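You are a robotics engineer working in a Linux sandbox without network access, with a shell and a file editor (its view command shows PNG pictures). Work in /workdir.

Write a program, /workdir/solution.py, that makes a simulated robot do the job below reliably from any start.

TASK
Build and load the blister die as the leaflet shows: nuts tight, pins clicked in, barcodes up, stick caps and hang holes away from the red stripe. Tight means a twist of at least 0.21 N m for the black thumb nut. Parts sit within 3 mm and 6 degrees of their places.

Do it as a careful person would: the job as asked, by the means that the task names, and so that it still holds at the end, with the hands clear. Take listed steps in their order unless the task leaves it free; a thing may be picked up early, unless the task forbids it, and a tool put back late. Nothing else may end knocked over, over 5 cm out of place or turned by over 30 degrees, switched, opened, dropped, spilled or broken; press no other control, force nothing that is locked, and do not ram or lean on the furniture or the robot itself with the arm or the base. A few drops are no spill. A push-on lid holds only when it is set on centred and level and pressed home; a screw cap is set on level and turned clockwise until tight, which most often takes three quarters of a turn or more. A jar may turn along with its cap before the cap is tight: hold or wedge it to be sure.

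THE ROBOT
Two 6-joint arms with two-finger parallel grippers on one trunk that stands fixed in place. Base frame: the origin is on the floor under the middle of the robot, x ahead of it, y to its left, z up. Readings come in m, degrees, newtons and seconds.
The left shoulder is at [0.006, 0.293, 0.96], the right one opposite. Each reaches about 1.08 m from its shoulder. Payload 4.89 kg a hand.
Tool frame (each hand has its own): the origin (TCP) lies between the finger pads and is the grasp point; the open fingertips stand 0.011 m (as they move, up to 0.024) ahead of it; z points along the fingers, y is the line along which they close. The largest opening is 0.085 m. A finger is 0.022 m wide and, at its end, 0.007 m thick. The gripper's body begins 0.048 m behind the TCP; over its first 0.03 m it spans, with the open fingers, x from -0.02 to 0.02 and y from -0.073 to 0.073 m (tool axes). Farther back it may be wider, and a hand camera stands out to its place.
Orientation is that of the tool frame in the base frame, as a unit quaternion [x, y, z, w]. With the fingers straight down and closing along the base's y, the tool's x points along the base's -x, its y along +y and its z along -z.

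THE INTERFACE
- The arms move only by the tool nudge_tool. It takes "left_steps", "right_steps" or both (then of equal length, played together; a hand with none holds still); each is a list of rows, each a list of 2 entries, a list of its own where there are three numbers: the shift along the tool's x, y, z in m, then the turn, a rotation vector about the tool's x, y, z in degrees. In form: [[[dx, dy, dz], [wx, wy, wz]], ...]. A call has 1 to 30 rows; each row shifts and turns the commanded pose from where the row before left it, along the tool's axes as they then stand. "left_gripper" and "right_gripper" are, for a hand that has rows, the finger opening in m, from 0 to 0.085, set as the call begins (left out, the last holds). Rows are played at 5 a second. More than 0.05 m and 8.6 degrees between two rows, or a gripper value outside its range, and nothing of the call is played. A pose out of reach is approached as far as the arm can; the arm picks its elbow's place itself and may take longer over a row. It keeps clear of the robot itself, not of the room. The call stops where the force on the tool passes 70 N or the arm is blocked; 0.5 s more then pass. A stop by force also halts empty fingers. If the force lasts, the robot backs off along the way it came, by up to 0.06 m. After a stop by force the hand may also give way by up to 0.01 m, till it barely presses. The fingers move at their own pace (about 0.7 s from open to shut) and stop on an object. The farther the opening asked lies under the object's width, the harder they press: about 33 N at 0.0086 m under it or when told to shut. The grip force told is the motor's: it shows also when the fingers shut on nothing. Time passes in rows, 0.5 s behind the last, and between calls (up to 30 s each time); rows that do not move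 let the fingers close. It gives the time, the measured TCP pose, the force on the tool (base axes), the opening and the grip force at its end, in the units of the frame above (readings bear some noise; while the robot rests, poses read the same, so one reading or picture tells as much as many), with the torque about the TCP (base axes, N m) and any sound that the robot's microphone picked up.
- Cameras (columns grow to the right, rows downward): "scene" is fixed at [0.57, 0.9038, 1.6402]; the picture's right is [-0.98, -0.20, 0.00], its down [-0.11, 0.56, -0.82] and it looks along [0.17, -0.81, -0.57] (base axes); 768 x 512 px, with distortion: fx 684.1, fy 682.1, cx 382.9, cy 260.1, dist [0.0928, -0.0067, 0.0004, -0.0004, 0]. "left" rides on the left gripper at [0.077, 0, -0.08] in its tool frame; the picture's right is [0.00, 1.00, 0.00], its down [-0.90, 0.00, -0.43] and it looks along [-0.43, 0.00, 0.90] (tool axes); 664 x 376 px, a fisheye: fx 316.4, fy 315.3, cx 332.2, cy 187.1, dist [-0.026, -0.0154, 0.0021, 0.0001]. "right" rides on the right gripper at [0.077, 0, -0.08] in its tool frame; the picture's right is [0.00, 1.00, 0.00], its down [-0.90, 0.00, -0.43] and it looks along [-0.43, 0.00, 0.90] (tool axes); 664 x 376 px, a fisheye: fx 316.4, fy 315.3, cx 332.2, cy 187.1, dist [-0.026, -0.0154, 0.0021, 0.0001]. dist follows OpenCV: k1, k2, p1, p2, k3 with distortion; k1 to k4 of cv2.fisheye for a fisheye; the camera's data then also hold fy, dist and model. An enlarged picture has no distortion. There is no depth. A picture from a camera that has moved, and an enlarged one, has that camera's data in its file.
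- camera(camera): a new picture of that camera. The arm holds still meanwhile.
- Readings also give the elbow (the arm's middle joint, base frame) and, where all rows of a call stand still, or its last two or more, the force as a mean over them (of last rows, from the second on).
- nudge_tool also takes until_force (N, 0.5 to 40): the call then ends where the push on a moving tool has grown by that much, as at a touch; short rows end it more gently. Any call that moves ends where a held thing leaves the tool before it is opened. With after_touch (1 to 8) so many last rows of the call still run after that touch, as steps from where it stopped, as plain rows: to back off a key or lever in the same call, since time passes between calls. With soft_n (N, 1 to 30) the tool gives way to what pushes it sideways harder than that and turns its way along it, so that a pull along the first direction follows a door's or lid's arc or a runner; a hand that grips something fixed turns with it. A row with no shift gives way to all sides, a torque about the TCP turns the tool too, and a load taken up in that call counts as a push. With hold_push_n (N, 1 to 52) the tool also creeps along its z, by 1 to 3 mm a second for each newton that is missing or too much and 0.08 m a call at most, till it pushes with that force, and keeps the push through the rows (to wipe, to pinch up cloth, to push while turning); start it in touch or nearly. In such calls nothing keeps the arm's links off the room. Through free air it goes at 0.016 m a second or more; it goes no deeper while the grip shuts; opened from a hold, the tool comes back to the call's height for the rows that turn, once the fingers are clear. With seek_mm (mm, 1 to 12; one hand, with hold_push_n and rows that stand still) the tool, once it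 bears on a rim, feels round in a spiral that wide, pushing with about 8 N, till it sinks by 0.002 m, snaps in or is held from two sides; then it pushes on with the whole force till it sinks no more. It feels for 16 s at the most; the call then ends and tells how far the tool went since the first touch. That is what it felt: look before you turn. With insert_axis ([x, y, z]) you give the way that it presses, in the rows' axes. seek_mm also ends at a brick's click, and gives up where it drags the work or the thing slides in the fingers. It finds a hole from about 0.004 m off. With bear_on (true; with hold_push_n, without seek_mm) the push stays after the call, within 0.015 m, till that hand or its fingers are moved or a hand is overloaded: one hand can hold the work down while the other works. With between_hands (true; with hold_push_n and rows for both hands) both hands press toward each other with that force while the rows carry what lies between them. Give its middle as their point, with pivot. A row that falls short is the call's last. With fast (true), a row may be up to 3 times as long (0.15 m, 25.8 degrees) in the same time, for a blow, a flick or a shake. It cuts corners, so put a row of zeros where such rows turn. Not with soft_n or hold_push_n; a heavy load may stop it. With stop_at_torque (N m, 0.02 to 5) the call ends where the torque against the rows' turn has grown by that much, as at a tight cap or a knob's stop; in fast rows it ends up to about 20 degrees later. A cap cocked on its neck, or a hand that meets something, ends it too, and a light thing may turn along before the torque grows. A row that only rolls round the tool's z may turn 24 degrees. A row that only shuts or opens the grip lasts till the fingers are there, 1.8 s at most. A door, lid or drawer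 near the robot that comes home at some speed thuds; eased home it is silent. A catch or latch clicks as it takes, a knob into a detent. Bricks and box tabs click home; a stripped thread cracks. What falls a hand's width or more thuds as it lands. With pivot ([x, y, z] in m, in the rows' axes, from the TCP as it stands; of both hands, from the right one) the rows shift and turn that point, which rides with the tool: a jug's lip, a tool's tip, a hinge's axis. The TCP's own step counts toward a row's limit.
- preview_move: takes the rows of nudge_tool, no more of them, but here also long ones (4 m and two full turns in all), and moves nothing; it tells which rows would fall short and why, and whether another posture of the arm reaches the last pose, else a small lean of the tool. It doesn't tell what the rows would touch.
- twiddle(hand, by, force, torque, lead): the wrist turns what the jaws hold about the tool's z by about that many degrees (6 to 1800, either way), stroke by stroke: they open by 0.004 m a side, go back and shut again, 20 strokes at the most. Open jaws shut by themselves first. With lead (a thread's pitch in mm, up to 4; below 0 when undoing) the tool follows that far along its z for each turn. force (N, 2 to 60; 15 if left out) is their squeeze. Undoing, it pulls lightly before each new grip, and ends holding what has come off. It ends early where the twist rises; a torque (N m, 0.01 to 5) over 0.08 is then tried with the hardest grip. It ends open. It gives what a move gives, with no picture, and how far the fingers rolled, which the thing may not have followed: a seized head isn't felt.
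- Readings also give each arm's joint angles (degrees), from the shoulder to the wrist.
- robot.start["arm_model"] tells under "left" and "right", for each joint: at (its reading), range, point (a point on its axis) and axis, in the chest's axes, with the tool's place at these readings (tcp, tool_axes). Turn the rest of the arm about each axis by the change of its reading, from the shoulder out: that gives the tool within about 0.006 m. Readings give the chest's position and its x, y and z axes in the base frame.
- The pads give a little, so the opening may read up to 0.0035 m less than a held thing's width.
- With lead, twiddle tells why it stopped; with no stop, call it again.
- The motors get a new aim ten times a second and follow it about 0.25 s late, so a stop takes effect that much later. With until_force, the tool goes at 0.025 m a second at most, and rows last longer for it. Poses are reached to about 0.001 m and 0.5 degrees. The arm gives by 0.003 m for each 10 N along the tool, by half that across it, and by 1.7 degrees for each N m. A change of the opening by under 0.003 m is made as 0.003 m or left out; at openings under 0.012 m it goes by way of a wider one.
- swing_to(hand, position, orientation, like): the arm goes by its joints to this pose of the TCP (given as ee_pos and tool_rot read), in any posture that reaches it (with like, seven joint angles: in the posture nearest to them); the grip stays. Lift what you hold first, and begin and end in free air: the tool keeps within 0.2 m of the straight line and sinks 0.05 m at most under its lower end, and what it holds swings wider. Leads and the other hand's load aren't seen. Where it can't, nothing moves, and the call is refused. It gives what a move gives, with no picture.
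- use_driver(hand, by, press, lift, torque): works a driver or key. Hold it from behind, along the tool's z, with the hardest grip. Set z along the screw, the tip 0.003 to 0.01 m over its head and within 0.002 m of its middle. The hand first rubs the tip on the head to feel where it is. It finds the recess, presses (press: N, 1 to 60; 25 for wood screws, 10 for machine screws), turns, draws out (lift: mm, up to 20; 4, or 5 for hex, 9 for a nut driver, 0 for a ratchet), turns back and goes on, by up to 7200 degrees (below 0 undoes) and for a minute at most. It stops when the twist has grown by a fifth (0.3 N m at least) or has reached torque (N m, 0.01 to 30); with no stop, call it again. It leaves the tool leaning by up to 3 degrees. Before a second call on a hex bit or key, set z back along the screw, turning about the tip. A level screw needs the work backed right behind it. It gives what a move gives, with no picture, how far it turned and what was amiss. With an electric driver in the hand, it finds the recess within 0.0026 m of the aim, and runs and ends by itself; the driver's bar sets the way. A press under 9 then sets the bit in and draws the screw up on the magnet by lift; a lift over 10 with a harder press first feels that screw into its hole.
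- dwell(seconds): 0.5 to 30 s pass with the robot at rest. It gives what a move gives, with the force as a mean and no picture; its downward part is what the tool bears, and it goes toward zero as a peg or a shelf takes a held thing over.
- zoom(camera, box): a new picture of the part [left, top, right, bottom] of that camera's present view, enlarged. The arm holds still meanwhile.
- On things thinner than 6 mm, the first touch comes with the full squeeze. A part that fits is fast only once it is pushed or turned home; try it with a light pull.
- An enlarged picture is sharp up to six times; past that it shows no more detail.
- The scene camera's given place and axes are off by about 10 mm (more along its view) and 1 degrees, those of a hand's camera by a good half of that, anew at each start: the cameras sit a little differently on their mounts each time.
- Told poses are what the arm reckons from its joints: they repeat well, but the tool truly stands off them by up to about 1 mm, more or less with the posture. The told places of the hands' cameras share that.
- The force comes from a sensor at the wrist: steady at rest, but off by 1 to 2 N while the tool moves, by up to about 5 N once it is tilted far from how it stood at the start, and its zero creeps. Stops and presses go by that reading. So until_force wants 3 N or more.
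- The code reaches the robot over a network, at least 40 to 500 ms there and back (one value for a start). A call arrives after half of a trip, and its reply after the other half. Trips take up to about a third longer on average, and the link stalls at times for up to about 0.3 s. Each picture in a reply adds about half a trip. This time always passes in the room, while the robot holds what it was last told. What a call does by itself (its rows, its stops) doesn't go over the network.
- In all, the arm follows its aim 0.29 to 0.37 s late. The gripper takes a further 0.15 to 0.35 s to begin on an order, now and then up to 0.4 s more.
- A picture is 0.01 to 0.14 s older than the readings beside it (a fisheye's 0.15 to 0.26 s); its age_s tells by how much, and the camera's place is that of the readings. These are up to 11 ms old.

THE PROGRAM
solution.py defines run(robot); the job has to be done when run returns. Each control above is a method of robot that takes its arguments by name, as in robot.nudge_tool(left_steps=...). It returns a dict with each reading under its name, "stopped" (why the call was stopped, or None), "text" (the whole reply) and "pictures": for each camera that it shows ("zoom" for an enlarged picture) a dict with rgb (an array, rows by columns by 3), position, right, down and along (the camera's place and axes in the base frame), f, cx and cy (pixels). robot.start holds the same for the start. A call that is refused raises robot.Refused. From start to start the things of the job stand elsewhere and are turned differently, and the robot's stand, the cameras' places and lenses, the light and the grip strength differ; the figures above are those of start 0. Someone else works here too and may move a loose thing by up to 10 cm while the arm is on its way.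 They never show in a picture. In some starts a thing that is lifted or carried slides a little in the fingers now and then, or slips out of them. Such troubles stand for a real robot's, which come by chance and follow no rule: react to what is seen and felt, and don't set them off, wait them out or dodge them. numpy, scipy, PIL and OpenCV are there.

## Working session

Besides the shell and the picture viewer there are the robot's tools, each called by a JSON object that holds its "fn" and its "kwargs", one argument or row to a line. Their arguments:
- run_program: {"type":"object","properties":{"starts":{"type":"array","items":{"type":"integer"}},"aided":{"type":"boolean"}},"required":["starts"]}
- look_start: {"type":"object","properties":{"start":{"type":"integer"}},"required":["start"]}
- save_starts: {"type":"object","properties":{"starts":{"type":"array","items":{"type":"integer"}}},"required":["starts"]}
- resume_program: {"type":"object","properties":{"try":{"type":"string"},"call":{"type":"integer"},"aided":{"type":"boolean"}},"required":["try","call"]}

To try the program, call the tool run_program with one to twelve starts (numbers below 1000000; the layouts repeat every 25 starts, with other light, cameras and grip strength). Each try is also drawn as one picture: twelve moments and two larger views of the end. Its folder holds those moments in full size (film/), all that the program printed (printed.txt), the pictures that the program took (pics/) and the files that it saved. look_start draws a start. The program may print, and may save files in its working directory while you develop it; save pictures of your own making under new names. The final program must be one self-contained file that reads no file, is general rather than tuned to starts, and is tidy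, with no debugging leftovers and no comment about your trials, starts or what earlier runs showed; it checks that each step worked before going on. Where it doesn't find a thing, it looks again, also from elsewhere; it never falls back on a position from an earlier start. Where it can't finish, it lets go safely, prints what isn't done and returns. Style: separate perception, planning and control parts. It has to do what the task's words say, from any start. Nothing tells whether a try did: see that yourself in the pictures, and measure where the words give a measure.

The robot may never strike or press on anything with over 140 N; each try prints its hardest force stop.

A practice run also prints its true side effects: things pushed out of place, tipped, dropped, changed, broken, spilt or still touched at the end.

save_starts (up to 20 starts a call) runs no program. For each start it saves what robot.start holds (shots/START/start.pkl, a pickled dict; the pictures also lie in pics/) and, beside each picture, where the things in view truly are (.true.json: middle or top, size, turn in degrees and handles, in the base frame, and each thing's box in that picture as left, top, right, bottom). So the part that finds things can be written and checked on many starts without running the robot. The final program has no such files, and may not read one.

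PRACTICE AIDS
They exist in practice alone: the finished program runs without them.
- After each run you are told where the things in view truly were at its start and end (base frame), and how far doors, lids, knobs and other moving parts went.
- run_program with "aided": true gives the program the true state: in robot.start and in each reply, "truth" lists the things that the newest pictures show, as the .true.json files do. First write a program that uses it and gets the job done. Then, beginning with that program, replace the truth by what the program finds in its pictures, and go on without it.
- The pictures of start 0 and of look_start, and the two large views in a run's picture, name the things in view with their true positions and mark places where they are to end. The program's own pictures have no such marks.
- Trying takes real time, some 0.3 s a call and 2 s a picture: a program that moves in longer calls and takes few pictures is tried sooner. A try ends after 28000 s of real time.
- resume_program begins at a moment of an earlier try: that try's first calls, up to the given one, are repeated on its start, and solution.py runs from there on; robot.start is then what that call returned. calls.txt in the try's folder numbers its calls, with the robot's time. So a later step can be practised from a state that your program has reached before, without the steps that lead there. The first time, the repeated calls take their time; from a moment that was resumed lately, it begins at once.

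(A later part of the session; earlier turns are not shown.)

```bash
cd /workdir/dev/src; cat 00_header.py 10_geometry.py 20_camera.py
```

```text
"""Builds and loads the blister die.

The file has five parts: geometry, perception, planning, control and the job.
Lengths are in metres and angles in degrees, in the robot's base frame.
"""
from contextlib import suppress
from dataclasses import dataclass, field, replace
from itertools import count, islice, product

import cv2
import numpy as np
from scipy import ndimage
from scipy.spatial.transform import Rotation


# ----------------------------------------------------------------------------
# Geometry
# ----------------------------------------------------------------------------

MM = 0.001
TABLE = 0.740
UP = np.array([0.0, 0.0, 1.0])
HAND_DOWN = np.diag([-1.0, 1.0, -1.0])


def vec(*values):
    return np.array(values, float)


def mm(*values):
    return vec(*values) * MM


def unit(v):
    return v / np.linalg.norm(v)


def cross(a, b):
    return vec(a[1] * b[2] - a[2] * b[1], a[2] * b[0] - a[0] * b[2], a[0] * b[1] - a[1] * b[0])


def wrap(angle, period=360.0):
    return (angle + period / 2) % period - period / 2


def heading(angle):
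    return vec(np.cos(np.radians(angle)), np.sin(np.radians(angle)), 0.0)


def bearing(v):
    return float(np.degrees(np.arctan2(v[1], v[0])))


def turn(rotvec):
    return Rotation.from_rotvec(rotvec, degrees=True).as_matrix()


def turn_of(R):
    return Rotation.from_matrix(R).as_rotvec(degrees=True)


def spin(angle):
    return turn(UP * angle)


@dataclass(frozen=True, eq=False)
class Pose:
    """A rigid placement; `a @ b` chains two, and `a(points)` maps points."""
    p: np.ndarray
    R: np.ndarray

    @staticmethod
    def level(x, y, z, yaw=0.0):
        return Pose(vec(x, y, z), spin(yaw))

    def __matmul__(self, other):
        return Pose(self.p + self.R @ other.p, self.R @ other.R)

    def __call__(self, points):
        return np.asarray(points) @ self.R.T + self.p

    @property
    def inv(self):
        return Pose(-self.R.T @ self.p, self.R.T)

    @property
    def yaw(self):
        return bearing(self.R[:, 0])

    @property
    def lean(self):
        return float(np.degrees(np.arccos(min(1.0, abs(self.R[2, 2])))))

    @property
    def levelled(self):
        return Pose.level(*self.p, self.yaw)

    def shifted(self, shift):
        return Pose(self.p + shift, self.R)

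    def raised(self, height):
        return self.shifted(UP * height)

    def at_height(self, z):
        return self.raised(z - self.p[2])

    def backed(self, distance):
        return self.shifted(-distance * self.R[:, 2])

    def gap(self, other):
        """Distance and angle to another pose."""
        return np.linalg.norm(self.p - other.p), np.linalg.norm(turn_of(self.R.T @ other.R))


def hand_pose(p, yaw=0.0, tilt=0.0):
    """Fingers down, the camera behind the heading `yaw`, the fingertips swung ahead by `tilt`."""
    return Pose(np.asarray(p, float), spin(yaw) @ turn(vec(0, -tilt, 0)) @ HAND_DOWN)


def box_corners(low, high):
    return np.array([[x, y, z] for x in (low[0], high[0]) for y in (low[1], high[1]) for z in (low[2], high[2])])


@dataclass(frozen=True, eq=False)
class Solid:
    """A body made of boxes, each with its middle, its axes and its half sizes."""
    middles: np.ndarray
    axes: np.ndarray
    halves: np.ndarray

    @staticmethod
    def of(*boxes):
        """From boxes that are given by their low and high corners."""
        low, high = np.moveaxis(np.array(boxes, float).reshape(-1, 2, 3), 1, 0)
        return Solid((low + high) / 2, np.tile(np.eye(3), (len(low), 1, 1)), np.abs(high - low) / 2)

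    @staticmethod
    def union(solids):
        solids = [Solid.of(), *solids]
        return Solid(*(np.concatenate([getattr(s, name) for s in solids]) for name in ("middles", "axes", "halves")))

    def at(self, pose):
        return Solid(pose(self.middles), pose.R @ self.axes, self.halves)

    def grown(self, margin):
        return Solid(self.middles, self.axes, self.halves + margin)

    def shifted(self, shift):
        return Solid(self.middles + shift, self.axes, self.halves)

    def only(self, kept):
        return Solid(self.middles[kept], self.axes[kept], self.halves[kept])

    def near(self, point, radius):
        return self.only(np.linalg.norm(self.middles - point, axis=1) - np.linalg.norm(self.halves, axis=1) < radius)

    def above(self, z):
        return self.only(self.corners[:, 2].reshape(-1, 8).min(1) > z)

    @property
    def corners(self):
        local = self.halves[:, None] * box_corners(-np.ones(3), np.ones(3))
        return (local @ self.axes.swapaxes(1, 2) + self.middles[:, None]).reshape(-1, 3)

    def distance(self, points):
        """How far each point lies outside the body."""
        local = np.einsum("bij,...bi->...bj", self.axes, np.asarray(points)[..., None, :] - self.middles)
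        return (np.abs(local) - self.halves).max(-1).min(-1, initial=1.0)

    def hides(self, points, eye):
        """Whether the body stands between each point, bar its first 2 mm of the way, and the eye."""
        lines = eye - points
        lines /= np.linalg.norm(lines, axis=-1, keepdims=True)
        starts = np.einsum("bij,...bi->...bj", self.axes, points[..., None, :] - self.middles)
        ways = np.einsum("bij,...i->...bj", self.axes, lines) + 1e-12
        crossings = np.stack([(side * self.halves - starts) / ways for side in (-1, 1)])
        return (crossings.max(0).min(-1) > np.maximum(crossings.min(0).max(-1), 2 * MM)).any(-1)

    def top(self, point):
        """The height of the body's top below a point; that of the table where it has none."""
        heights = np.arange(TABLE + 0.5 * MM, point[2], MM)
        inside = self.distance(point * vec(1, 1, 0) + np.outer(heights, UP)) < 0
        return heights[inside].max(initial=TABLE - 0.5 * MM) + 0.5 * MM

    def clearance(self, other):
        """The gap to another body by separating axes; negative where they overlap."""
        apart = other.middles[None] - self.middles[:, None]
        spans = [np.einsum("bij,bj->bi", np.abs(s.axes), s.halves) for s in (self, other)]
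        rough = (np.abs(apart) - spans[0][:, None] - spans[1][None]).max(-1)
        a, b = np.nonzero(rough < 0.03)
        mine, theirs = self.axes[a].swapaxes(1, 2), other.axes[b].swapaxes(1, 2)
        crossed = np.cross(mine[:, :, None], theirs[:, None]).reshape(-1, 9, 3)
        crossed /= np.maximum(np.linalg.norm(crossed, axis=2, keepdims=True), 1e-6)
        ways = np.concatenate([mine, theirs, crossed], 1)
        gaps = (np.abs(ways @ apart[a, b][..., None]) - np.abs(ways @ self.axes[a]) @ self.halves[a][..., None]
                - np.abs(ways @ other.axes[b]) @ other.halves[b][..., None])[..., 0]
        gaps[np.linalg.norm(ways, axis=2) < 0.5] = -1.0
        return float(gaps.max(1, initial=-1.0).min(initial=0.03))


def fingertip(opening):
    """How far the fingertips stand ahead of the tool centre point; they swing on links."""
    return -0.0329 + np.sqrt(0.0572 ** 2 - (opening / 2 - 0.0053) ** 2)


HAND_BOXES_IN_VIEW = 8


def hand_boxes(opening, margin=0.0):
    """The hand as boxes (low and high corner) in the tool frame: fingers first, then body, camera and wrist."""
    inner, tip = opening / 2, fingertip(opening)
    finger = [((-0.011, inner, tip - 0.038), (0.011, inner + 0.0075, tip)),
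              ((-0.0075, inner + 0.007, tip - 0.040), (0.0075, inner + 0.0135, tip - 0.006)),
              ((-0.0135, max(0.0, inner - 0.003), tip - 0.058), (0.0135, inner + 0.029, tip - 0.040)),
              ((-0.0195, 0.0, -0.095), (0.0195, min(0.073, 0.055 + 0.45 * inner), tip - 0.058))]
    boxes = [(vec(*low), vec(*high)) for low, high in finger]
    boxes += [(vec(low[0], -high[1], low[2]), vec(high[0], -low[1], high[2])) for low, high in finger]
    boxes += [(vec(-0.038, -0.040, -0.30), vec(0.038, 0.040, -0.085)),
              (vec(0.038, -0.020, -0.125), vec(0.103, 0.020, -0.072)),
              (vec(-0.060, -0.018, -0.125), vec(-0.038, 0.018, -0.078))]
    return [(low - margin, high + margin) for low, high in boxes]


# ----------------------------------------------------------------------------
# Perception: pictures
# ----------------------------------------------------------------------------

def contrast(a, b):
    return (a - b) / (a + b + 16.0)


# Each cue: how it is got from red, green and blue, and the least fall over two pixels that counts as an edge.
CUES = {
    "red": (lambda r, g, b: contrast(r, g), 0.02),
    "yellow": (lambda r, g, b: contrast((r + g) / 2, b), 0.03),
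    "light": (lambda r, g, b: np.log(r + g + b + 40.0), 0.04),
    "white": (lambda r, g, b: np.log(np.minimum(r, b) + 14.0), 0.04),
}


def sample(image, pixels):
    pixels = pixels.astype(np.float32)
    return cv2.remap(image, pixels[..., 0], pixels[..., 1], cv2.INTER_LINEAR, borderMode=cv2.BORDER_REPLICATE)


class Picture:
    """An enlarged (pinhole) hand-camera picture, with the place it was taken from."""

    def __init__(self, data, lens, opening):
        self.rgb = data["rgb"]
        self.f, self.centre = data["f"], vec(data["cx"], data["cy"])
        self.lens, self.opening = lens, opening
        self.tool = Lens.told_pose(data) @ lens.told.inv
        self.cache = {}

    def cue(self, name):
        if name not in self.cache:
            smooth = cv2.GaussianBlur(self.rgb * self.lens.gains, (0, 0), max(0.7, self.f / 1400))
            self.cache[name] = CUES[name][0](*cv2.split(smooth))
        return self.cache[name]

    def shows(self, pixels):
        """Whether these pixels lie in the picture and aren't hidden by the hand."""
        if "clear" not in self.cache:
            clear = np.zeros(self.rgb.shape[:2], np.uint8)
            clear[2:-2, 2:-2] = 1
            for low, high in hand_boxes(self.opening, margin=1.5 * MM)[:HAND_BOXES_IN_VIEW]:
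                corners = self.project(box_corners(low, high), self.lens.mount)
                cv2.fillConvexPoly(clear, cv2.convexHull(np.clip(corners, -3e4, 3e4).astype(np.int32)), 0)
            self.cache["clear"] = clear
        clear = self.cache["clear"]
        u, v = np.moveaxis(np.clip(np.rint(pixels), 0, vec(*clear.shape[::-1]) - 1).astype(int), -1, 0)
        return clear[v, u] > 0

    @property
    def pose(self):
        return self.tool @ self.lens.mount

    def project(self, points, pose=None):
        q = (pose or self.pose).inv(points)
        return q[..., :2] / np.maximum(q[..., 2:], 1e-4) * self.f + self.centre

    def on_plane(self, pixels, z):
        pixels = (np.asarray(pixels, float) - self.centre) / self.f
        pose = self.pose
        rays = np.concatenate([pixels, np.ones_like(pixels[..., :1])], -1) @ pose.R.T
        return pose.p + rays * ((z - pose.p[2]) / rays[..., 2:])


class Lens:
    """A hand camera: its told mount, the mount found by calibration, its colour cast and its fisheye."""
    MAT_COLOUR = vec(0.755, 1.0, 0.80)

    def __init__(self, start, side):
        data, model = start["pictures"][side], start["arm_model"][side]
        axes = Rotation.from_matrix(np.array(model["tool_axes"]).T).as_matrix()
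        self.told = Pose(np.array(start[side + "_ee_pos"]), axes).inv @ self.told_pose(data)
        self.mount, self.gains = self.told, np.ones(3, np.float32)
        self.focal, self.centre = vec(data["f"], data["fy"]), vec(data["cx"], data["cy"])
        self.dist, self.size = np.asarray(data["dist"]), vec(*data["rgb"].shape[1::-1])

    @staticmethod
    def told_pose(data):
        axes = np.stack([data["right"], data["down"], data["along"]], 1)
        return Pose(np.array(data["position"]), Rotation.from_matrix(axes).as_matrix())

    def balance(self, picture):
        """Takes the colour cast from a picture that mostly shows the green mat."""
        colours = cv2.blur(picture.rgb, (5, 5))[60:420:4, 40:-40:4].reshape(-1, 3) + 1.0
        ratios = colours / colours[:, 1:2]
        greener = ratios[ratios[:, 0] <= np.median(ratios[:, 0])]
        self.gains = (self.MAT_COLOUR / np.median(greener, 0)).astype(np.float32)

    def box_round(self, tool, points, least=56):
        """The square part of the fisheye view that shows `points` when the hand is at `tool`."""
        q = (tool @ self.mount).inv(np.atleast_2d(points))
        r = np.maximum(np.hypot(q[:, 0], q[:, 1]), 1e-9)
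        theta = np.arctan2(r, q[:, 2])
        bent = theta * np.polyval([*self.dist[::-1], 1.0], theta ** 2)
        pixels = q[:, :2] * (bent / r)[:, None] * self.focal + self.centre
        low, high = pixels.min(0), pixels.max(0)
        half = np.minimum(max((high - low).max(), least), self.size) / 2
        middle = np.clip((low + high) / 2, half, self.size - half)
        return [int(round(v)) for v in (*(middle - half), *(middle + half))]
```

```bash
cd /workdir/dev/src; cat 30_fit.py 35_parts.py
```

```text
# ----------------------------------------------------------------------------
# Perception: fitting a part's edges to pictures
# ----------------------------------------------------------------------------

@dataclass
class Edges:
    """Points on edges, each with its edge's direction and the way out of the side where `cue` is high."""
    cue: str
    points: np.ndarray
    along: np.ndarray
    outward: np.ndarray

    def only(self, kept):
        return Edges(self.cue, self.points[kept], self.along[kept], self.outward[kept])

    def rising(self, cue):
        """The same edges with another cue, which is high on the outside."""
        return Edges(cue, self.points, self.along, -self.outward)


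def line_edges(cue, a, b, outward, step=2 * MM, trim=1 * MM):
    length = np.linalg.norm(b - a)
    places = np.linspace(trim, length - trim, max(3, int(length / step)))[:, None]
    along = np.tile(unit(b - a), (len(places), 1))
    return Edges(cue, a + places * along, along, np.tile(outward, (len(places), 1)))


def rectangle_edges(cue, middle, size, step=2 * MM):
    """A level rectangle with the cue high inside it."""
    x, y = vec(size[0] / 2, 0, 0), vec(0, size[1] / 2, 0)
    return [line_edges(cue, middle + out - side, middle + out + side, unit(out), min(step, np.linalg.norm(side) / 4))
            for out, side in ((x, y), (-x, y), (y, x), (-y, x))]


def circle_edges(cue, middle, radius, samples=24, inward=False):
    angles = np.arange(samples) * 2 * np.pi / samples
    out = np.stack([np.cos(angles), np.sin(angles), 0 * angles], 1)
    return Edges(cue, middle + radius * out, np.cross(UP, out), -out if inward else out)


def flank_edges(cue, start, end, radius, eye):
    """The two sides of a cylinder round the x axis, as seen from `eye`."""
    middle, half = np.arctan2(eye[2], eye[1]), np.arccos(min(1.0, radius / np.hypot(eye[1], eye[2])))
    sides = [vec(0, np.cos(middle + a), np.sin(middle + a)) for a in (-half, half)]
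    return [line_edges(cue, vec(start, 0, 0) + radius * out, vec(end, 0, 0) + radius * out, out) for out in sides]


def band_edges(cue, place, radius, eye, samples=16):
    """The near side of a ring round the x axis, where the cue falls along x."""
    angles = np.arctan2(eye[2], eye[1]) + np.linspace(-1.0, 1.0, samples)
    out = np.stack([0 * angles, np.cos(angles), np.sin(angles)], 1)
    ahead = np.tile(vec(1, 0, 0), (samples, 1))
    return Edges(cue, place * ahead + radius * out, np.cross(ahead, out), ahead)


def silhouette(cue, corners, eye, step):
    """The outline of the convex solid with these corners, as seen from `eye`."""
    middle = corners.mean(0)
    view = unit(middle - eye)
    across = np.linalg.svd(view[None])[2][1:]
    flat = (corners - eye) @ across.T / ((corners - eye) @ view)[:, None]
    ring = corners[cv2.convexHull(flat.astype(np.float32), returnPoints=False)[:, 0]]
    sides = np.roll(ring, -1, 0) - ring
    ends = np.cumsum(np.linalg.norm(np.cross(sides, view), axis=1))
    places = np.arange(step / 2, ends[-1], step)
    side = np.searchsorted(ends, places)
    points = ring[side] + sides[side] * (1 - (ends[side] - places) / np.diff(ends, prepend=0)[side])[:, None]
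    along = sides[side] / np.linalg.norm(sides[side], axis=1, keepdims=True)
    outward = np.cross(along, view)
    outward *= np.sign(((points - middle) * outward).sum(1, keepdims=True))
    return Edges(cue, points, along, outward)


def turned_corners(profile, samples=32):
    """Corners of a solid of revolution about the x axis; `profile` lists (place, radius) in mm."""
    angles = np.arange(samples) * 2 * np.pi / samples
    rings = [np.stack([np.full(samples, place), r * np.cos(angles), r * np.sin(angles)], 1) for place, r in profile]
    return np.concatenate(rings) * MM


@dataclass
class Matches:
    """Model points with the picture lines on which their edges were found."""
    picture: Picture
    points: np.ndarray
    normals: np.ndarray
    offsets: np.ndarray
    found: np.ndarray

    def misses(self, pose, camera=None):
        """How far, in pixels, the model at `pose` lies from the edges found."""
        pixels = self.picture.project(pose(self.points[self.found]), camera)
        return (pixels * self.normals[self.found]).sum(1) - self.offsets[self.found]


def match_edges(picture, pose, edges, search):
    """Looks across each edge, `search` metres either way, for the steepest fall of its cue."""
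    depth = picture.pose.inv(pose.p)[2]
    reach = int(np.clip(search * picture.f / max(depth, 0.05), 3, 80)) + 2
    steps = np.arange(-reach, reach + 1, dtype=float)
    rows = []
    for edge in edges:
        pixels = picture.project(pose(edge.points))
        along = picture.project(pose(edge.points + 1e-4 * edge.along)) - pixels
        along /= np.maximum(np.linalg.norm(along, axis=1, keepdims=True), 1e-9)
        normals = along[:, ::-1] * vec(1, -1)
        out = picture.project(pose(edge.points + 1e-4 * edge.outward)) - pixels
        normals *= np.where((normals * out).sum(1) < 0, -1, 1)[:, None]
        seen = picture.shows(pixels)
        if not seen.any():
            continue
        pixels, normals, along = pixels[seen], normals[seen], along[seen]
        track = pixels[:, None] + steps[None, :, None] * normals[:, None]
        image, least = picture.cue(edge.cue), CUES[edge.cue][1]
        profile = sum(sample(image, track + side * along[:, None]) for side in (-1.5, 0, 1.5)) / 3
        fall = (profile[:, :-2] - profile[:, 2:]) * picture.shows(track[:, 1:-1])
        best = np.argmax((fall * (1 - 0.5 * (steps[1:-1] / reach) ** 2))[:, 1:-1], 1) + 1
        before, peak, after = (fall[np.arange(len(best)), best + k] for k in (-1, 0, 1))
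        shift = np.clip(0.5 * (before - after) / np.minimum(before - 2 * peak + after, -1e-9), -1, 1)
        offsets = (pixels * normals).sum(1) + steps[best + 1] + shift
        rows.append((edge.points[seen], normals, offsets, peak > least / max(1.0, picture.f / 1200)))
    if not rows:
        return Matches(picture, np.zeros((0, 3)), np.zeros((0, 2)), np.zeros(0), np.zeros(0, bool))
    return Matches(picture, *(np.concatenate(column) for column in zip(*rows)))


def robust_solve(misses, unknowns, scale, prior=None):
    """Gauss-Newton on `misses(x)` that gives little weight to those beyond `scale`."""
    x, step = np.zeros(unknowns), 0.01
    prior = np.diag(1e-3 + (np.zeros(unknowns) if prior is None else np.asarray(prior)))
    base = misses(x)
    slopes = np.stack([(misses(step * e) - base) / step for e in np.eye(unknowns)], 1)
    for width in scale * vec(3, 2, 1.5, 1, 1, 1):
        now = base + slopes @ x
        weighted = slopes / (1 + (now / width) ** 2)[:, None] ** 2
        x = x - np.linalg.solve(weighted.T @ slopes + prior, weighted.T @ now + prior @ x)
    return x


LEVEL = np.eye(6)[[0, 1, 5]]
LEVEL_ANY_HEIGHT = np.eye(6)[[0, 1, 2, 5]]
LENGTHWISE = np.eye(6)[[0]]
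IN_THE_GRIP = np.eye(6)[[0, 2, 4]]
ANY_WAY_BUT_ROLL = np.eye(6)[[0, 1, 2, 4, 5]]


def nudged(pose, change):
    """The pose after a shift (mm) and a turn (degrees) in its own axes."""
    return pose @ Pose(change[:3] * MM, turn(change[3:]))


def fit_edges(pictures, pose, outline, freedom=LEVEL, search=6 * MM, tolerance=0.6 * MM):
    """Moves `pose` within `freedom` till `outline(eye)` lies on the pictures' edges.

    Returns the pose and the share of the visible outline that was found there."""
    share = 0.0
    for width in np.geomspace(search, 1.0 * MM, 5):
        matches = [match_edges(p, pose, outline(pose.inv(p.pose.p)), width) for p in pictures]
        scales = [m.picture.pose.inv(pose.p)[2] / m.picture.f / MM for m in matches]
        if sum(m.found.sum() for m in matches) < 4 * len(freedom):
            return pose, 0.0

        def misses(x, start=pose):
            moved = nudged(start, x @ freedom)
            return np.concatenate([m.misses(moved) * s for m, s in zip(matches, scales)])

        x = robust_solve(misses, len(freedom), 0.45 * width / MM, np.full(len(freedom), 0.02))
        share = (np.abs(misses(x)) < max(tolerance / MM, 1.7 * max(scales))).sum() / sum(len(m.found) for m in matches)
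        pose = nudged(pose, x @ freedom)
    return pose, share


def calibrate(lens, pictures, pose, outline):
    """Finds the camera's true mount from pictures of one level part; returns the part's pose and the misfit."""
    misfit = np.inf
    matches = []
    for picture in pictures:
        place, share = fit_edges([picture], pose, outline, LEVEL, 16 * MM)
        place, share = fit_edges([picture], place, outline, LEVEL_ANY_HEIGHT, 5 * MM)
        if share > 0.6:
            matches.append(match_edges(picture, place, outline(place.inv(picture.pose.p)), 1.5 * MM))
    if len(matches) < 4:
        return pose, misfit
    for scale in (30.0, 4.0, 1.0, 0.7):
        def misses(x):
            mount, place = nudged(lens.mount, x[:6]), nudged(pose, x[6:] @ LEVEL)
            return np.concatenate([m.misses(place, m.picture.tool @ mount) for m in matches])

        x = robust_solve(misses, 9, scale)
        misfit = float(np.percentile(np.abs(misses(x)), 80))
        lens.mount, pose = nudged(lens.mount, x[:6]), nudged(pose, x[6:] @ LEVEL)
    return pose, misfit


# ----------------------------------------------------------------------------
# Perception: what the die and its parts look like
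#
# The die's origin lies on the base plate, midway between the studs; its x axis points away from the red stripe,
# and so does each part's in the finished die. Flat parts have their origin in the middle of the top face, round
# ones on their axis. A pin's x axis runs from the shank to the tip, its origin is at the shoulder.
# ----------------------------------------------------------------------------

STUDS = [mm(0, -104, 0), mm(0, 104, 0)]
NESTS = [mm(0, -35.8, 0), mm(0, 35.8, 0)]
PIN_HOLES = [mm(81.8, -35.8, 0), mm(81.8, 35.8, 0), mm(45, 0, 0),
             mm(-45, -71.6, 0), mm(-45, 0, 0), mm(-45, 71.6, 0)]
RACK_HOLES = [mm(-155.55, y, 0) for y in range(-90, 91, 36)]

PIN_UPRIGHT = Pose(mm(0, 0, 0), turn(vec(0, -90, 0)))
PIN_HEAD = turned_corners([(0, 5.9), (12.5, 5.9), (18.8, 3.2)])
PIN_MIDDLE = mm(8.5, 0, 0)
PIN_SHANK = turned_corners([(-8, 1.6), (-6, 2.7), (0, 2.7)])


def die_outline(eye):
    plate = rectangle_edges("red", mm(5.7, 0, -0.6), mm(180, 236), 5 * MM)
    holes = [circle_edges("light", hole, 3.25 * MM, 12, inward=True) for hole in RACK_HOLES]
    rack = [line_edges("red", mm(-175.5, -109, 0), mm(-175.5, 109, 0), vec(-1, 0, 0), 5 * MM)] * int(eye[0] > -0.17)
    return rectangle_edges("red", mm(-77.5, 0, 0.45), mm(6.4, 119.5)) + plate[:1] + plate[2:] + holes + rack


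def board_outline(eye):
    edges = rectangle_edges("red", mm(-79, 0, 0), mm(5.9, 120.2), 4 * MM)
    for nest in NESTS:
        edges += rectangle_edges("red", nest, mm(134.4, 50.7), 4 * MM)
    edges += [circle_edges("light", hole, 4.3 * MM, 16, inward=True) for hole in STUDS]
    return edges + [circle_edges("light", hole, 3.05 * MM, 8, inward=True) for hole in PIN_HOLES]


def riser_outline(eye):
    rim = silhouette("red", box_corners(mm(-75, -12.2, -24), mm(75, 12.2, 0)), eye, 4 * MM)
    lit = rim.points[:, 2] > -0.1 * MM
    return ([rim.only(lit), rim.only(~lit).rising("light")]
            + [circle_edges("light", mm(x, 0, 0), 4.2 * MM, 20, inward=True) for x in (-55, 0, 55)])


def nut_outline(eye):
    return [circle_edges("light", mm(0, 0, 0), 6.2 * MM, 32), circle_edges("red", mm(0, 0, 0), 13.8 * MM, 32)]


def pin_outline(eye):
    shank = silhouette("red", PIN_SHANK, eye, 1 * MM)
    bare = shank.points[:, 0] < min(-1.0 * MM, -5.9 * MM * eye[0] / np.hypot(eye[1], eye[2]))
    return [silhouette("yellow", PIN_HEAD, eye, 1.7 * MM), silhouette("red", PIN_HEAD, eye, 1.9 * MM),
            shank.only(bare)]


def blister_outline(eye):
    return (rectangle_edges("white", mm(0, 0, 0), mm(134, 50), 4 * MM)
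            + rectangle_edges("red", mm(0, 0, 0), mm(134.4, 50.4), 8 * MM))


def stick_outline(eye):
    return (flank_edges("yellow", -19 * MM, 20 * MM, 12.5 * MM, eye)
            + flank_edges("red", 26 * MM, 51 * MM, 11.6 * MM, eye)
            + flank_edges("white", -51 * MM, -39 * MM, 12.3 * MM, eye)
            + [band_edges("yellow", 20.7 * MM, 12.4 * MM, eye), band_edges("light", 24 * MM, 11.8 * MM, eye)])


def card_outline(eye):
    edge = rectangle_edges("white", mm(0, 0, 0), mm(150.5, 58.5), 3 * MM)
    band = rectangle_edges("yellow", mm(50.4, 0, 0), mm(18, 56), 2 * MM)
    return edge + band[:2]


def standing_pin_outline(eye):
    return [silhouette("yellow", PIN_UPRIGHT(PIN_HEAD), eye, 1.2 * MM)]


def stray_pin_outline(eye):
    return [silhouette("yellow", PIN_HEAD, eye, 1.2 * MM)]


def round_solid(low, high, radius):
    """An upright cylinder, made of three boxes."""
    slat = Solid.of((vec(-0.87 * radius, -radius / 2, low), vec(0.87 * radius, radius / 2, high)))
    return Solid.union(slat.at(Pose.level(0, 0, 0, yaw)) for yaw in (0, 60, 120))


@dataclass(frozen=True)
class Patch:
    """The patch of colour that gives a part away: its middle, length and width in mm, and the way it runs."""
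    colour: str
    middle: tuple
    length: float
    width: float
    yaw: float = 0.0


@dataclass(frozen=True, eq=False)
class Kind:
    name: str
    count: int
    outline: object
    solid: Solid
    height: float               # of the origin over the surface that the part lies on
    period: float               # the turn about z after which it is the same; 0 if it is round
    patch: Patch = None
    perch: Solid = None         # the block that it is laid out on, if any
    rolls: bool = False
    small: bool = False
    good: float = 0.62          # the least share of its outline that has to be found
    lying: "Kind" = None        # the kind that it is when it lies on the table, if that is another

    @property
    def family(self):
        return self.lying or self


DIE = Kind("base plate", 1, die_outline, Solid.union(
    [Solid.of((mm(-84.5, -118, -12), mm(96, 118, 0)), (mm(-12, -137, -12), mm(12, 137, -4)),
              (mm(-176, -109.5, -12), mm(-135.5, 109.5, 0)))]
    + [Solid.of((at + mm(-4, -4, 0), at + mm(4, 4, 45)), (at + mm(-59, -4, 0), at + mm(59, 4, 9))) for at in STUDS]),
    12 * MM, 360, Patch("red", (-77.5, 0, 0), 120, 6, 90), good=0.45)
BOARD = Kind("nest board", 1, board_outline, Solid.of(
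    (mm(-84, -118, -10), mm(96, -53.8, 0)), (mm(-84, -17.8, -10), mm(96, 17.8, 0)),
    (mm(-84, 53.8, -10), mm(96, 118, 0)), (mm(-84, -118, -10), mm(-60, 118, 0)), (mm(60, -118, -10), mm(96, 118, 0))),
    10 * MM, 360, Patch("red", (-79, 0, 0), 120, 6, 90), perch=Solid.of(
        (mm(-3, -80, -30), mm(13, 80, -10)),
        (mm(-67, -93, -30), mm(78, -77, -10)), (mm(-67, 77, -30), mm(78, 93, -10))))
RISER = Kind("riser bar", 2, riser_outline, Solid.of((mm(-75, -12, -24), mm(75, 12, 0))),
             24 * MM, 180, Patch("brown", (0, 0, -6), 150, 30))
CARD = Kind("card", 2, card_outline, Solid.of((mm(-75, -29, -1), mm(75, 29, 0))),
            0.7 * MM, 360, Patch("yellow", (50.4, 0, 0), 58, 18, 90),
            perch=Solid.of((mm(-51.5, -16.5, -18.7), mm(51.5, 16.5, -0.7))), good=0.7)
BLISTER = Kind("blister", 2, blister_outline, Solid.of(
    (mm(-67, -25, -1), mm(67, 25, 0)), (mm(-58, -17, -31), mm(58, 17, 0))), 31 * MM, 180, good=0.75)
STICK = Kind("glue stick", 2, stick_outline, Solid.of((mm(-52.5, -12, -12), mm(52.5, 12, 12))),
             12 * MM, 360, Patch("yellow", (-3, 0, 7), 47, 24), rolls=True)
NUT = Kind("thumb nut", 2, nut_outline, round_solid(-16 * MM, 0.0, 14 * MM),
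           16 * MM, 0, Patch("yellow", (0, 0, 0), 11, 11), small=True)
PIN = Kind("guide pin", 6, pin_outline, Solid.of(
    (mm(0, -6, -6), mm(13, 6, 6)), (mm(13, -4.5, -4.5), mm(19, 4.5, 4.5)), (mm(-8, -3, -3), mm(0, 3, 3))),
    6 * MM, 360, Patch("yellow", (8.5, 0, 0), 18, 11), rolls=True, small=True)
STANDING_PIN = Kind("standing guide pin", 6, standing_pin_outline, Solid.union(
    [round_solid(0.0, 19 * MM, 6 * MM), Solid.of((mm(-2.7, -2.7, -8), mm(2.7, 2.7, 0)))]),
    0.0, 0, small=True, good=0.5, lying=PIN)
STRAY_PIN = Kind("stray guide pin", 6, stray_pin_outline, PIN.solid, 6 * MM, 360, small=True, good=0.45, lying=PIN)
PLAIN_KINDS = [BOARD, RISER, CARD, STICK, BLISTER, NUT]         # one picture tells these, wherever they lie
LOOSE_KINDS = PLAIN_KINDS + [PIN]
```

```bash
cd /workdir/dev/src; cat 40_find.py 45_world.py
```

```text
# ----------------------------------------------------------------------------
# Perception: finding parts in a picture
# ----------------------------------------------------------------------------

# Each colour: its masks from the red and yellow cues, a loose one and a strict one.
COLOURS = {
    "red": lambda red, yellow: [red > 0.26],
    "brown": lambda red, yellow: [(red > least) & (red < 0.3) & (yellow < most)
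                                  for least, most in ((0.05, 0.16), (0.08, 0.23))],
    "yellow": lambda red, yellow: [(yellow > least) & (red < 0.24) for least in (0.17, 0.32)],
}


def colour_patches(picture, colour):
    """The pixels of each patch of one colour."""
    key = colour + " patches"
    if key not in picture.cache:
        picture.cache[key] = []
        for mask in COLOURS[colour](picture.cue("red"), picture.cue("yellow")):
            labels, _ = ndimage.label(cv2.morphologyEx(mask.astype(np.uint8), cv2.MORPH_CLOSE, np.ones((3, 3))))
            for label, box in enumerate(ndimage.find_objects(labels), 1):
                pixels = np.argwhere(labels[box] == label)[:, ::-1] + (box[1].start, box[0].start)
                if len(pixels) > 20:
                    picture.cache[key].append(pixels[::1 + len(pixels) // 2000])
    return picture.cache[key]


def patch_guesses(picture, kind, z):
    """For each patch that may be the kind's, the poses at height `z` that would put it there."""
    patch = kind.patch
    for pixels in colour_patches(picture, patch.colour):
        points = picture.on_plane(pixels, z + patch.middle[2] * MM)
        spread, axes = np.linalg.eigh(np.cov(points[:, :2].T))
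        width, length = np.sqrt(12 * np.maximum(spread, 0)) / MM
        if 0.5 < length / patch.length < 1.6 and 0.5 < width / patch.width < 1.8:
            yaws = {0: [0], 180: [0], 360: [0, 180]}[kind.period] + ([60, 120, 240, 300] if kind is PIN else [])
            unseen = (patch.length - length) / 2 * MM * vec(*axes[:, 1], 0)
            middles = points.mean(0) + np.outer([0, -1, 1] if patch.length - length > 12 else [0], unseen)
            yield [Pose(middle, spin(bearing(axes[:, 1]) - patch.yaw + yaw)) @ Pose.level(*-mm(*patch.middle))
                   for middle in middles for yaw in yaws]


def rectangle_guesses(picture, kind, z, cell=2 * MM, half=170):
    """Places where a pale rectangle of the kind's size may lie, from a top view that is turned step by step."""
    middle = picture.on_plane(picture.centre + vec(0, -60), z)
    a, b = np.rint(kind.solid.halves[0, :2] / cell).astype(int)
    grid = np.stack([*np.mgrid[-half:half, -half:half], np.zeros((2 * half, 2 * half))], -1) * cell
    pixels = picture.project(middle + grid)
    view = sample(cv2.blur(picture.cue("white"), (3, 3)), pixels)
    peaks = []
    for yaw in range(0, 180, 3):
        turned = cv2.warpAffine(view, cv2.getRotationMatrix2D((half, half), -yaw, 1), view.shape)
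        rise = [np.tanh(12 * np.gradient(turned, axis=axis)) for axis in (0, 1)]
        ends, sides = cv2.blur(rise[0], (2 * b, 1)), cv2.blur(rise[1], (1, 2 * a))
        edges = np.stack([np.roll(ends, a, 0), -np.roll(ends, -a, 0), np.roll(sides, b, 1), -np.roll(sides, -b, 1)])
        score = edges.mean(0) + 0.5 * edges.min(0)
        for i, j in np.argwhere((score > 0.55) & (score == cv2.dilate(score, np.ones((15, 15))))):
            peaks.append((score[i, j], Pose(middle, spin(yaw)) @ Pose.level(*grid[i, j])))
    kept = []
    for _, pose in sorted(peaks, key=lambda peak: -peak[0]):
        if all(pose.gap(other)[0] > 30 * MM for other in kept):
            kept.append(pose)
    return [[pose] for pose in kept[:6]]


@dataclass
class Fit:
    pose: Pose
    share: float                # of the outline in sight, how much was found
    sight: float                # of the whole outline, how much is in sight

    @property
    def merit(self):
        return self.share * min(1.0, self.sight / 0.55)


def uncovered(outline, cover):
    """An outline without what `cover`, given in the part's frame, hides of it."""
    return lambda eye: [edges.only(~cover.hides(edges.points, eye)) for edges in outline(eye)]


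def in_sight(picture, kind, pose, cover=Solid.of()):
    """The share of a part's outline that lies in the picture and is hidden neither by the hand nor by `cover`."""
    points = pose(np.concatenate([edges.points for edges in kind.outline(pose.inv(picture.pose.p))]))
    return (picture.shows(picture.project(points)) & ~cover.hides(points, picture.pose.p)).mean()


def fit_part(picture, kind, pose, search, freedom=LEVEL, cover=Solid.of()):
    """Fits a part near `pose`."""
    if kind.period == 0:
        freedom = freedom[freedom[:, 5] == 0]
    pose, share = fit_edges([picture], pose, uncovered(kind.outline, cover.at(pose.inv)), freedom, search)
    return Fit(pose, share, in_sight(picture, kind, pose, cover))


def fit_load(picture, kind, pose, squeeze):
    """Where a held part is: at `pose`, unless it has clearly slid. `squeeze` is the share left of its width."""
    def outline(eye):
        return [replace(edges, points=edges.points * vec(1, squeeze, 1)) for edges in kind.outline(eye)]

    slid, slid_share = fit_edges([picture], pose, outline, LENGTHWISE, 5 * MM)
    sagged, sagged_share = fit_edges([picture], pose, outline, IN_THE_GRIP, 5 * MM)
    if sagged_share > max(0.75, slid_share + 0.3):
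        return sagged
    return slid if slid_share > 0.75 and slid.gap(pose)[0] > 1.5 * MM else pose


def find_parts(picture, kind, z, allowed):
    """The fits of all parts of a kind that lie level at height `z` and at `allowed` places."""
    found = []
    for guesses in (patch_guesses if kind.patch else rectangle_guesses)(picture, kind, z):
        guesses = [guess for guess in guesses if allowed(guess)]
        if guesses and all(fit.pose.gap(guess)[0] > 7 * MM for fit in found for guess in guesses):
            fits = [fit_part(picture, kind, guess, (3 if kind.small else 8) * MM) for guess in guesses]
            best = max(fits, key=lambda fit: fit.merit)
            if best.merit > kind.good:
                found.append(best)
    return found


def find_die(picture):
    """The base plate's rough pose in a picture from a camera that isn't calibrated yet, or None."""
    best, least = None, 0.6
    for guesses in patch_guesses(picture, DIE, TABLE + DIE.height):
        for guess in guesses:
            pose, _ = fit_edges([picture], guess, DIE.outline, LEVEL, 16 * MM)
            merit = fit_part(picture, DIE, pose, 5 * MM, LEVEL_ANY_HEIGHT).merit
            if merit > least:
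                best, least = pose, merit
    return best


STRAY_HEIGHTS = TABLE + np.arange(4, 66, 0.5) * MM


def brass_lines(picture, known):
    """The lines of sight, as points at the stray heights, to spots like a pin's head that lie on nothing `known`."""
    yellow, pixel = picture.cue("yellow"), (picture.pose.p[2] - TABLE - 20 * MM) / picture.f
    wide, narrow = (np.ones((int(size * MM / pixel) | 1,) * 2, np.uint8) for size in (24, 3.5))
    brass = (cv2.morphologyEx(yellow, cv2.MORPH_TOPHAT, wide) > 0.12) & (yellow > 0.27) & (picture.cue("red") < 0.31)
    brass = brass.astype(np.uint8)
    for corners in picture.project(known.corners).reshape(-1, 8, 2):
        cv2.fillConvexPoly(brass, cv2.convexHull(np.clip(corners, -3e4, 3e4).astype(np.int32)), 0)
    labels, spots = ndimage.label(cv2.morphologyEx(brass, cv2.MORPH_OPEN, narrow))
    lines = []
    for pixels in (np.argwhere(labels == label)[:, ::-1] for label in range(1, spots + 1)):
        spread = np.linalg.eigvalsh(np.cov(picture.on_plane(pixels, TABLE + 20 * MM)[:, :2].T))
        width, length = np.sqrt(12 * np.maximum(spread, 0)) / MM
        if width > 4 and 8 < length < 28 and picture.shows(pixels).mean() > 0.7:
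            lines.append(np.array([picture.on_plane(pixels.mean(0), z) for z in STRAY_HEIGHTS]))
    return lines


def crosses(line, other):
    """Whether two lines of sight may lead to the same pin."""
    return np.linalg.norm(line - other, axis=1).min() < 6 * MM


def fit_stray_pin(pictures, middle, cover):
    """The pose of a pin whose head lies about `middle` and may point any way, and the share of its outline found."""
    aims = [(0, 89), (0, -89)] + list(product(range(0, 360, 45), (0, -40, 40)))
    guesses = [Pose(middle, spin(yaw) @ turn(vec(0, -pitch, 0))) @ Pose.level(*-PIN_MIDDLE) for yaw, pitch in aims]

    def fitted(pose, search):
        return fit_edges(pictures, pose, uncovered(STRAY_PIN.outline, cover.at(pose.inv)), ANY_WAY_BUT_ROLL, search)

    rough = sorted((fitted(guess, 3 * MM) for guess in guesses), key=lambda fit: -fit[1])
    return max((fitted(pose, 1.5 * MM) for pose, _ in rough[:4]), key=lambda fit: fit[1])

# ----------------------------------------------------------------------------
# Perception: what is known about the table
# ----------------------------------------------------------------------------

@dataclass(eq=False)
class Part:
    kind: Kind
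    pose: Pose
    grain: float = 0.0          # the size of a pixel in the sharpest look at it
    state: str = "loose"        # or "held" or "home"
    failed: list = field(default_factory=list)      # the grips that were tried on it in vain

    @property
    def solid(self):
        return self.kind.solid.at(self.pose)


class World:
    """The die, the fixed things round it and the parts seen so far."""
    WORK_AREA = (mm(-240, -640, -100), mm(235, 540, 100))
    TABLE_TOP = (mm(-240, -800, -70), mm(700, 800, -12))

    def __init__(self, die):
        self.die, self.parts, self.lost = die, [], {}
        self.table = Solid.of(self.TABLE_TOP).at(die)
        self.fixtures = [DIE.solid.at(die)]
        self.backdrop = self.walls([170 * MM], [0.0], 600 * MM)

    def standing(self, *without):
        """All that stands on the table."""
        parts = [part.solid for part in self.parts if part not in without and part.state != "held"]
        return Solid.union([*self.fixtures, *parts])

    def opaque(self, *without):
        return self.standing(*without, *(part for part in self.parts if part.kind is BLISTER))

    def obstacles(self, *without):
        return Solid.union([self.backdrop, self.standing(*without)])

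    def loose(self, *kinds):
        return [part for part in self.parts if part.kind in kinds and part.state == "loose"]

    def missing(self, kind):
        return kind.count - sum(part.kind.family is kind.family for part in self.parts)

    def forget(self, part):
        self.parts = [other for other in self.parts if other is not part]
        self.lost[part.kind.family] = part.pose.p

    def refit(self, picture, part):
        """Fits a part near where it was last seen; a pin may turn out to lie the other way round."""
        cover = self.opaque(part).near(part.pose.p, 0.2)
        guesses = [part.pose] + [part.pose @ Pose.level(*2 * PIN_MIDDLE, 180)] * (part.kind is PIN)
        search = (4 if part.kind.small else 6) * MM
        fits = [fit_part(picture, part.kind, guess, search, cover=cover) for guess in guesses]
        return max(fits, key=lambda fit: fit.merit)

    @staticmethod
    def grain(picture, pose):
        """The size of a pixel on the table at that place, as far as it shows detail."""
        line = picture.pose.p - pose.p
        return np.linalg.norm(line) / picture.f / unit(line)[2]

    def observe(self, picture, kinds):
        """Brings the loose parts up to date with a picture, and takes in new ones of these kinds."""
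        for part in self.loose(*LOOSE_KINDS):
            self.follow(picture, part)
        for kind in kinds:
            fits = [fit for z in self.heights(kind)
                    for fit in find_parts(picture, kind, z, lambda guess: self.may_lie(picture, kind, guess))]
            for fit in sorted(fits, key=lambda fit: -fit.merit):
                if self.may_lie(picture, kind, fit.pose):
                    self.add(Part(kind, fit.pose, self.grain(picture, fit.pose)))

    def heights(self, kind):
        """Where a part may lie: on its block, on the table or, once one has got lost, on the plate or the board."""
        perched = [TABLE - kind.perch.corners[:, 2].min()] if kind.perch else []
        dropped_on = [DIE.height, DIE.height + RISER.height + BOARD.height] * (kind in self.lost and kind is not PIN)
        return perched + [TABLE + surface + kind.height for surface in [0.0] + dropped_on]

    def may_lie(self, picture, kind, pose):
        middle = pose(kind.solid.middles[0] * vec(1, 1, 0))
        if Solid.of(self.WORK_AREA).at(self.die).distance(middle) > 0 or self.grain(picture, pose) > 1.6 * MM:
            return False
        if kind.small and (self.standing().hides(middle, picture.pose.p) or in_sight(picture, kind, pose) < 0.95):
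            return False
        foot = pose.p[2] - kind.height
        if not self.perched(kind, pose) and foot > self.standing().top(middle + UP * (foot - middle[2] + MM)) + 2 * MM:
            return False
        if any(part.solid.grown(mm(0, 0, 30)).clearance(kind.solid.at(pose)) < -4 * MM for part in self.loose(kind)):
            return False
        lesser = self.loose(*(other for other in LOOSE_KINDS[LOOSE_KINDS.index(kind) + 1:] if other.small))
        others = Solid.union([DIE.solid.at(self.die), *(part.solid for part in self.parts if part not in lesser)])
        return kind.solid.at(pose).clearance(others) > -4 * MM

    def has_fallen_on_die(self, part):
        over_plate = self.fixtures[0].distance(part.pose.at_height(TABLE + 6 * MM).p) < 0
        return over_plate and part.kind is not STANDING_PIN and not self.perched(part.kind, part.pose)

    def perched(self, kind, pose):
        return kind.perch is not None and abs(pose.p[2] - self.heights(kind)[0]) < 2 * MM

    def block_under(self, part):
        """The block that a part lies on, if it is known."""
        return next((block for block in self.fixtures[1:] if block.distance(part.pose.raised(-14 * MM).p) < 0), None)

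    def add(self, part):
        """Takes in a newly seen part; small ones that it covers were a mistake."""
        self.parts = [other for other in self.parts
                      if other.state != "loose" or other.solid.clearance(part.solid) > -4 * MM] + [part]
        if self.perched(part.kind, part.pose) and not self.block_under(part):
            self.fixtures.append(part.kind.perch.at(part.pose))

    def follow(self, picture, part):
        """Refines a part that the picture shows well, or forgets it if it is no longer there."""
        kind, grain = part.kind, self.grain(picture, part.pose)
        if grain > 1.2 * MM or in_sight(picture, kind, part.pose) < (0.98 if kind.small else 0.7):
            return
        fit = self.refit(picture, part)
        if fit.sight < 0.7:
            return
        if fit.share > kind.good:
            if grain < 1.3 * part.grain or fit.pose.gap(part.pose)[0] > 4 * grain + 2 * MM:
                part.pose, part.grain = fit.pose, grain
        elif grain < 1.3 * part.grain or fit.share < 0.4:
            self.forget(part)

    def unexplained_brass(self, picture):
        """Lines of sight to what may be pins that aren't known."""
        known = [part.solid for part in self.parts if part.kind.family in (PIN, NUT, STICK, CARD)]
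        lines = brass_lines(picture, Solid.union(known + self.fixtures[1:]).grown(0.5 * MM))
        return [line for line in lines if self.grain(picture, Pose.level(*line[0])) < 1.6 * MM
                and self.table.distance(line[0] - UP * 0.03) < 0 < self.backdrop.distance(line[0])]

    def locate_pin(self, line, pictures):
        """Takes in the pin on a line of sight, however it lies, if pictures from other sides bear it out."""
        lines = [line]
        for picture in pictures:
            lines += [other for other in self.unexplained_brass(picture) if crosses(line, other)][:1]
        if len(lines) >= 3:
            middle = np.mean(lines, 0)[np.var(lines, 0).sum(1).argmin()]
            pose, share = fit_stray_pin(pictures, middle, self.opaque().near(middle, 0.15))
            if share > STRAY_PIN.good:
                self.parts.append(self.pin_at(pose(PIN_MIDDLE), pose.R[:, 0]))

    def pin_at(self, middle, axis):
        """The pin whose head has this middle and axis: in a hole, flat on the table, or astray."""
        board = [part.pose for part in self.parts if part.kind is BOARD and part.state == "home"]
        for hole in [*self.die(RACK_HOLES), *(pose(place) for pose in board for place in PIN_HOLES)]:
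            if abs(axis[2]) > 0.9 and np.linalg.norm((middle - hole - UP * 11 * MM) * vec(1, 1, 0.4)) < 3 * MM:
                return Part(STANDING_PIN, Pose.level(*hole), 0.3 * MM)
        lowest = self.standing().top(middle) + PIN.height
        flat = abs(axis[2]) < 0.15 and middle[2] < lowest + 2 * MM
        middle = vec(*middle[:2], lowest if flat else max(lowest, middle[2]))
        R = spin(bearing(axis)) @ turn(vec(0, 0 if flat else -np.degrees(np.arcsin(axis[2])), 0))
        kind = PIN if flat and lowest < TABLE + 7 * MM else STRAY_PIN
        return Part(kind, Pose(middle, R) @ Pose.level(*-PIN_MIDDLE), 0.3 * MM)

    def map_backdrop(self, pictures):
        """Marks what stands behind the parts: in each strip, all beyond the farthest bit of bare mat."""
        ahead, across = np.arange(100, 340, 4) * MM, np.arange(-520, 520, 10) * MM
        grid = self.die(np.stack([*np.meshgrid(ahead, across), np.full((len(across), len(ahead)), -12 * MM)], -1))
        free = np.zeros(grid.shape[:2], bool)
        for picture in pictures:
            pixels = picture.project(grid)
            green = picture.shows(pixels) & (sample(picture.cue("red"), pixels) < -0.06)
            free |= ndimage.binary_opening(green, np.ones((2, 3)))
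        for part in self.parts:
            free |= part.solid.distance(grid * vec(1, 1, 0) + UP * part.pose.p[2]) < 15 * MM
        feet = np.where(free, ahead, ahead[0]).max(1).reshape(-1, 4).min(1)
        self.backdrop = self.walls(feet, across.reshape(-1, 4).mean(1), 40 * MM)

    def walls(self, feet, places, width):
        """Strips of wall that lean back from these places on the table."""
        wall = Solid.of((vec(0, -width / 2, 0), vec(0.2, width / 2, 0.3)))
        return Solid.union(wall.at(self.die @ Pose(vec(foot, y, -DIE.height), turn(vec(0, 18, 0))))
                           for foot, y in zip(feet, places))
```

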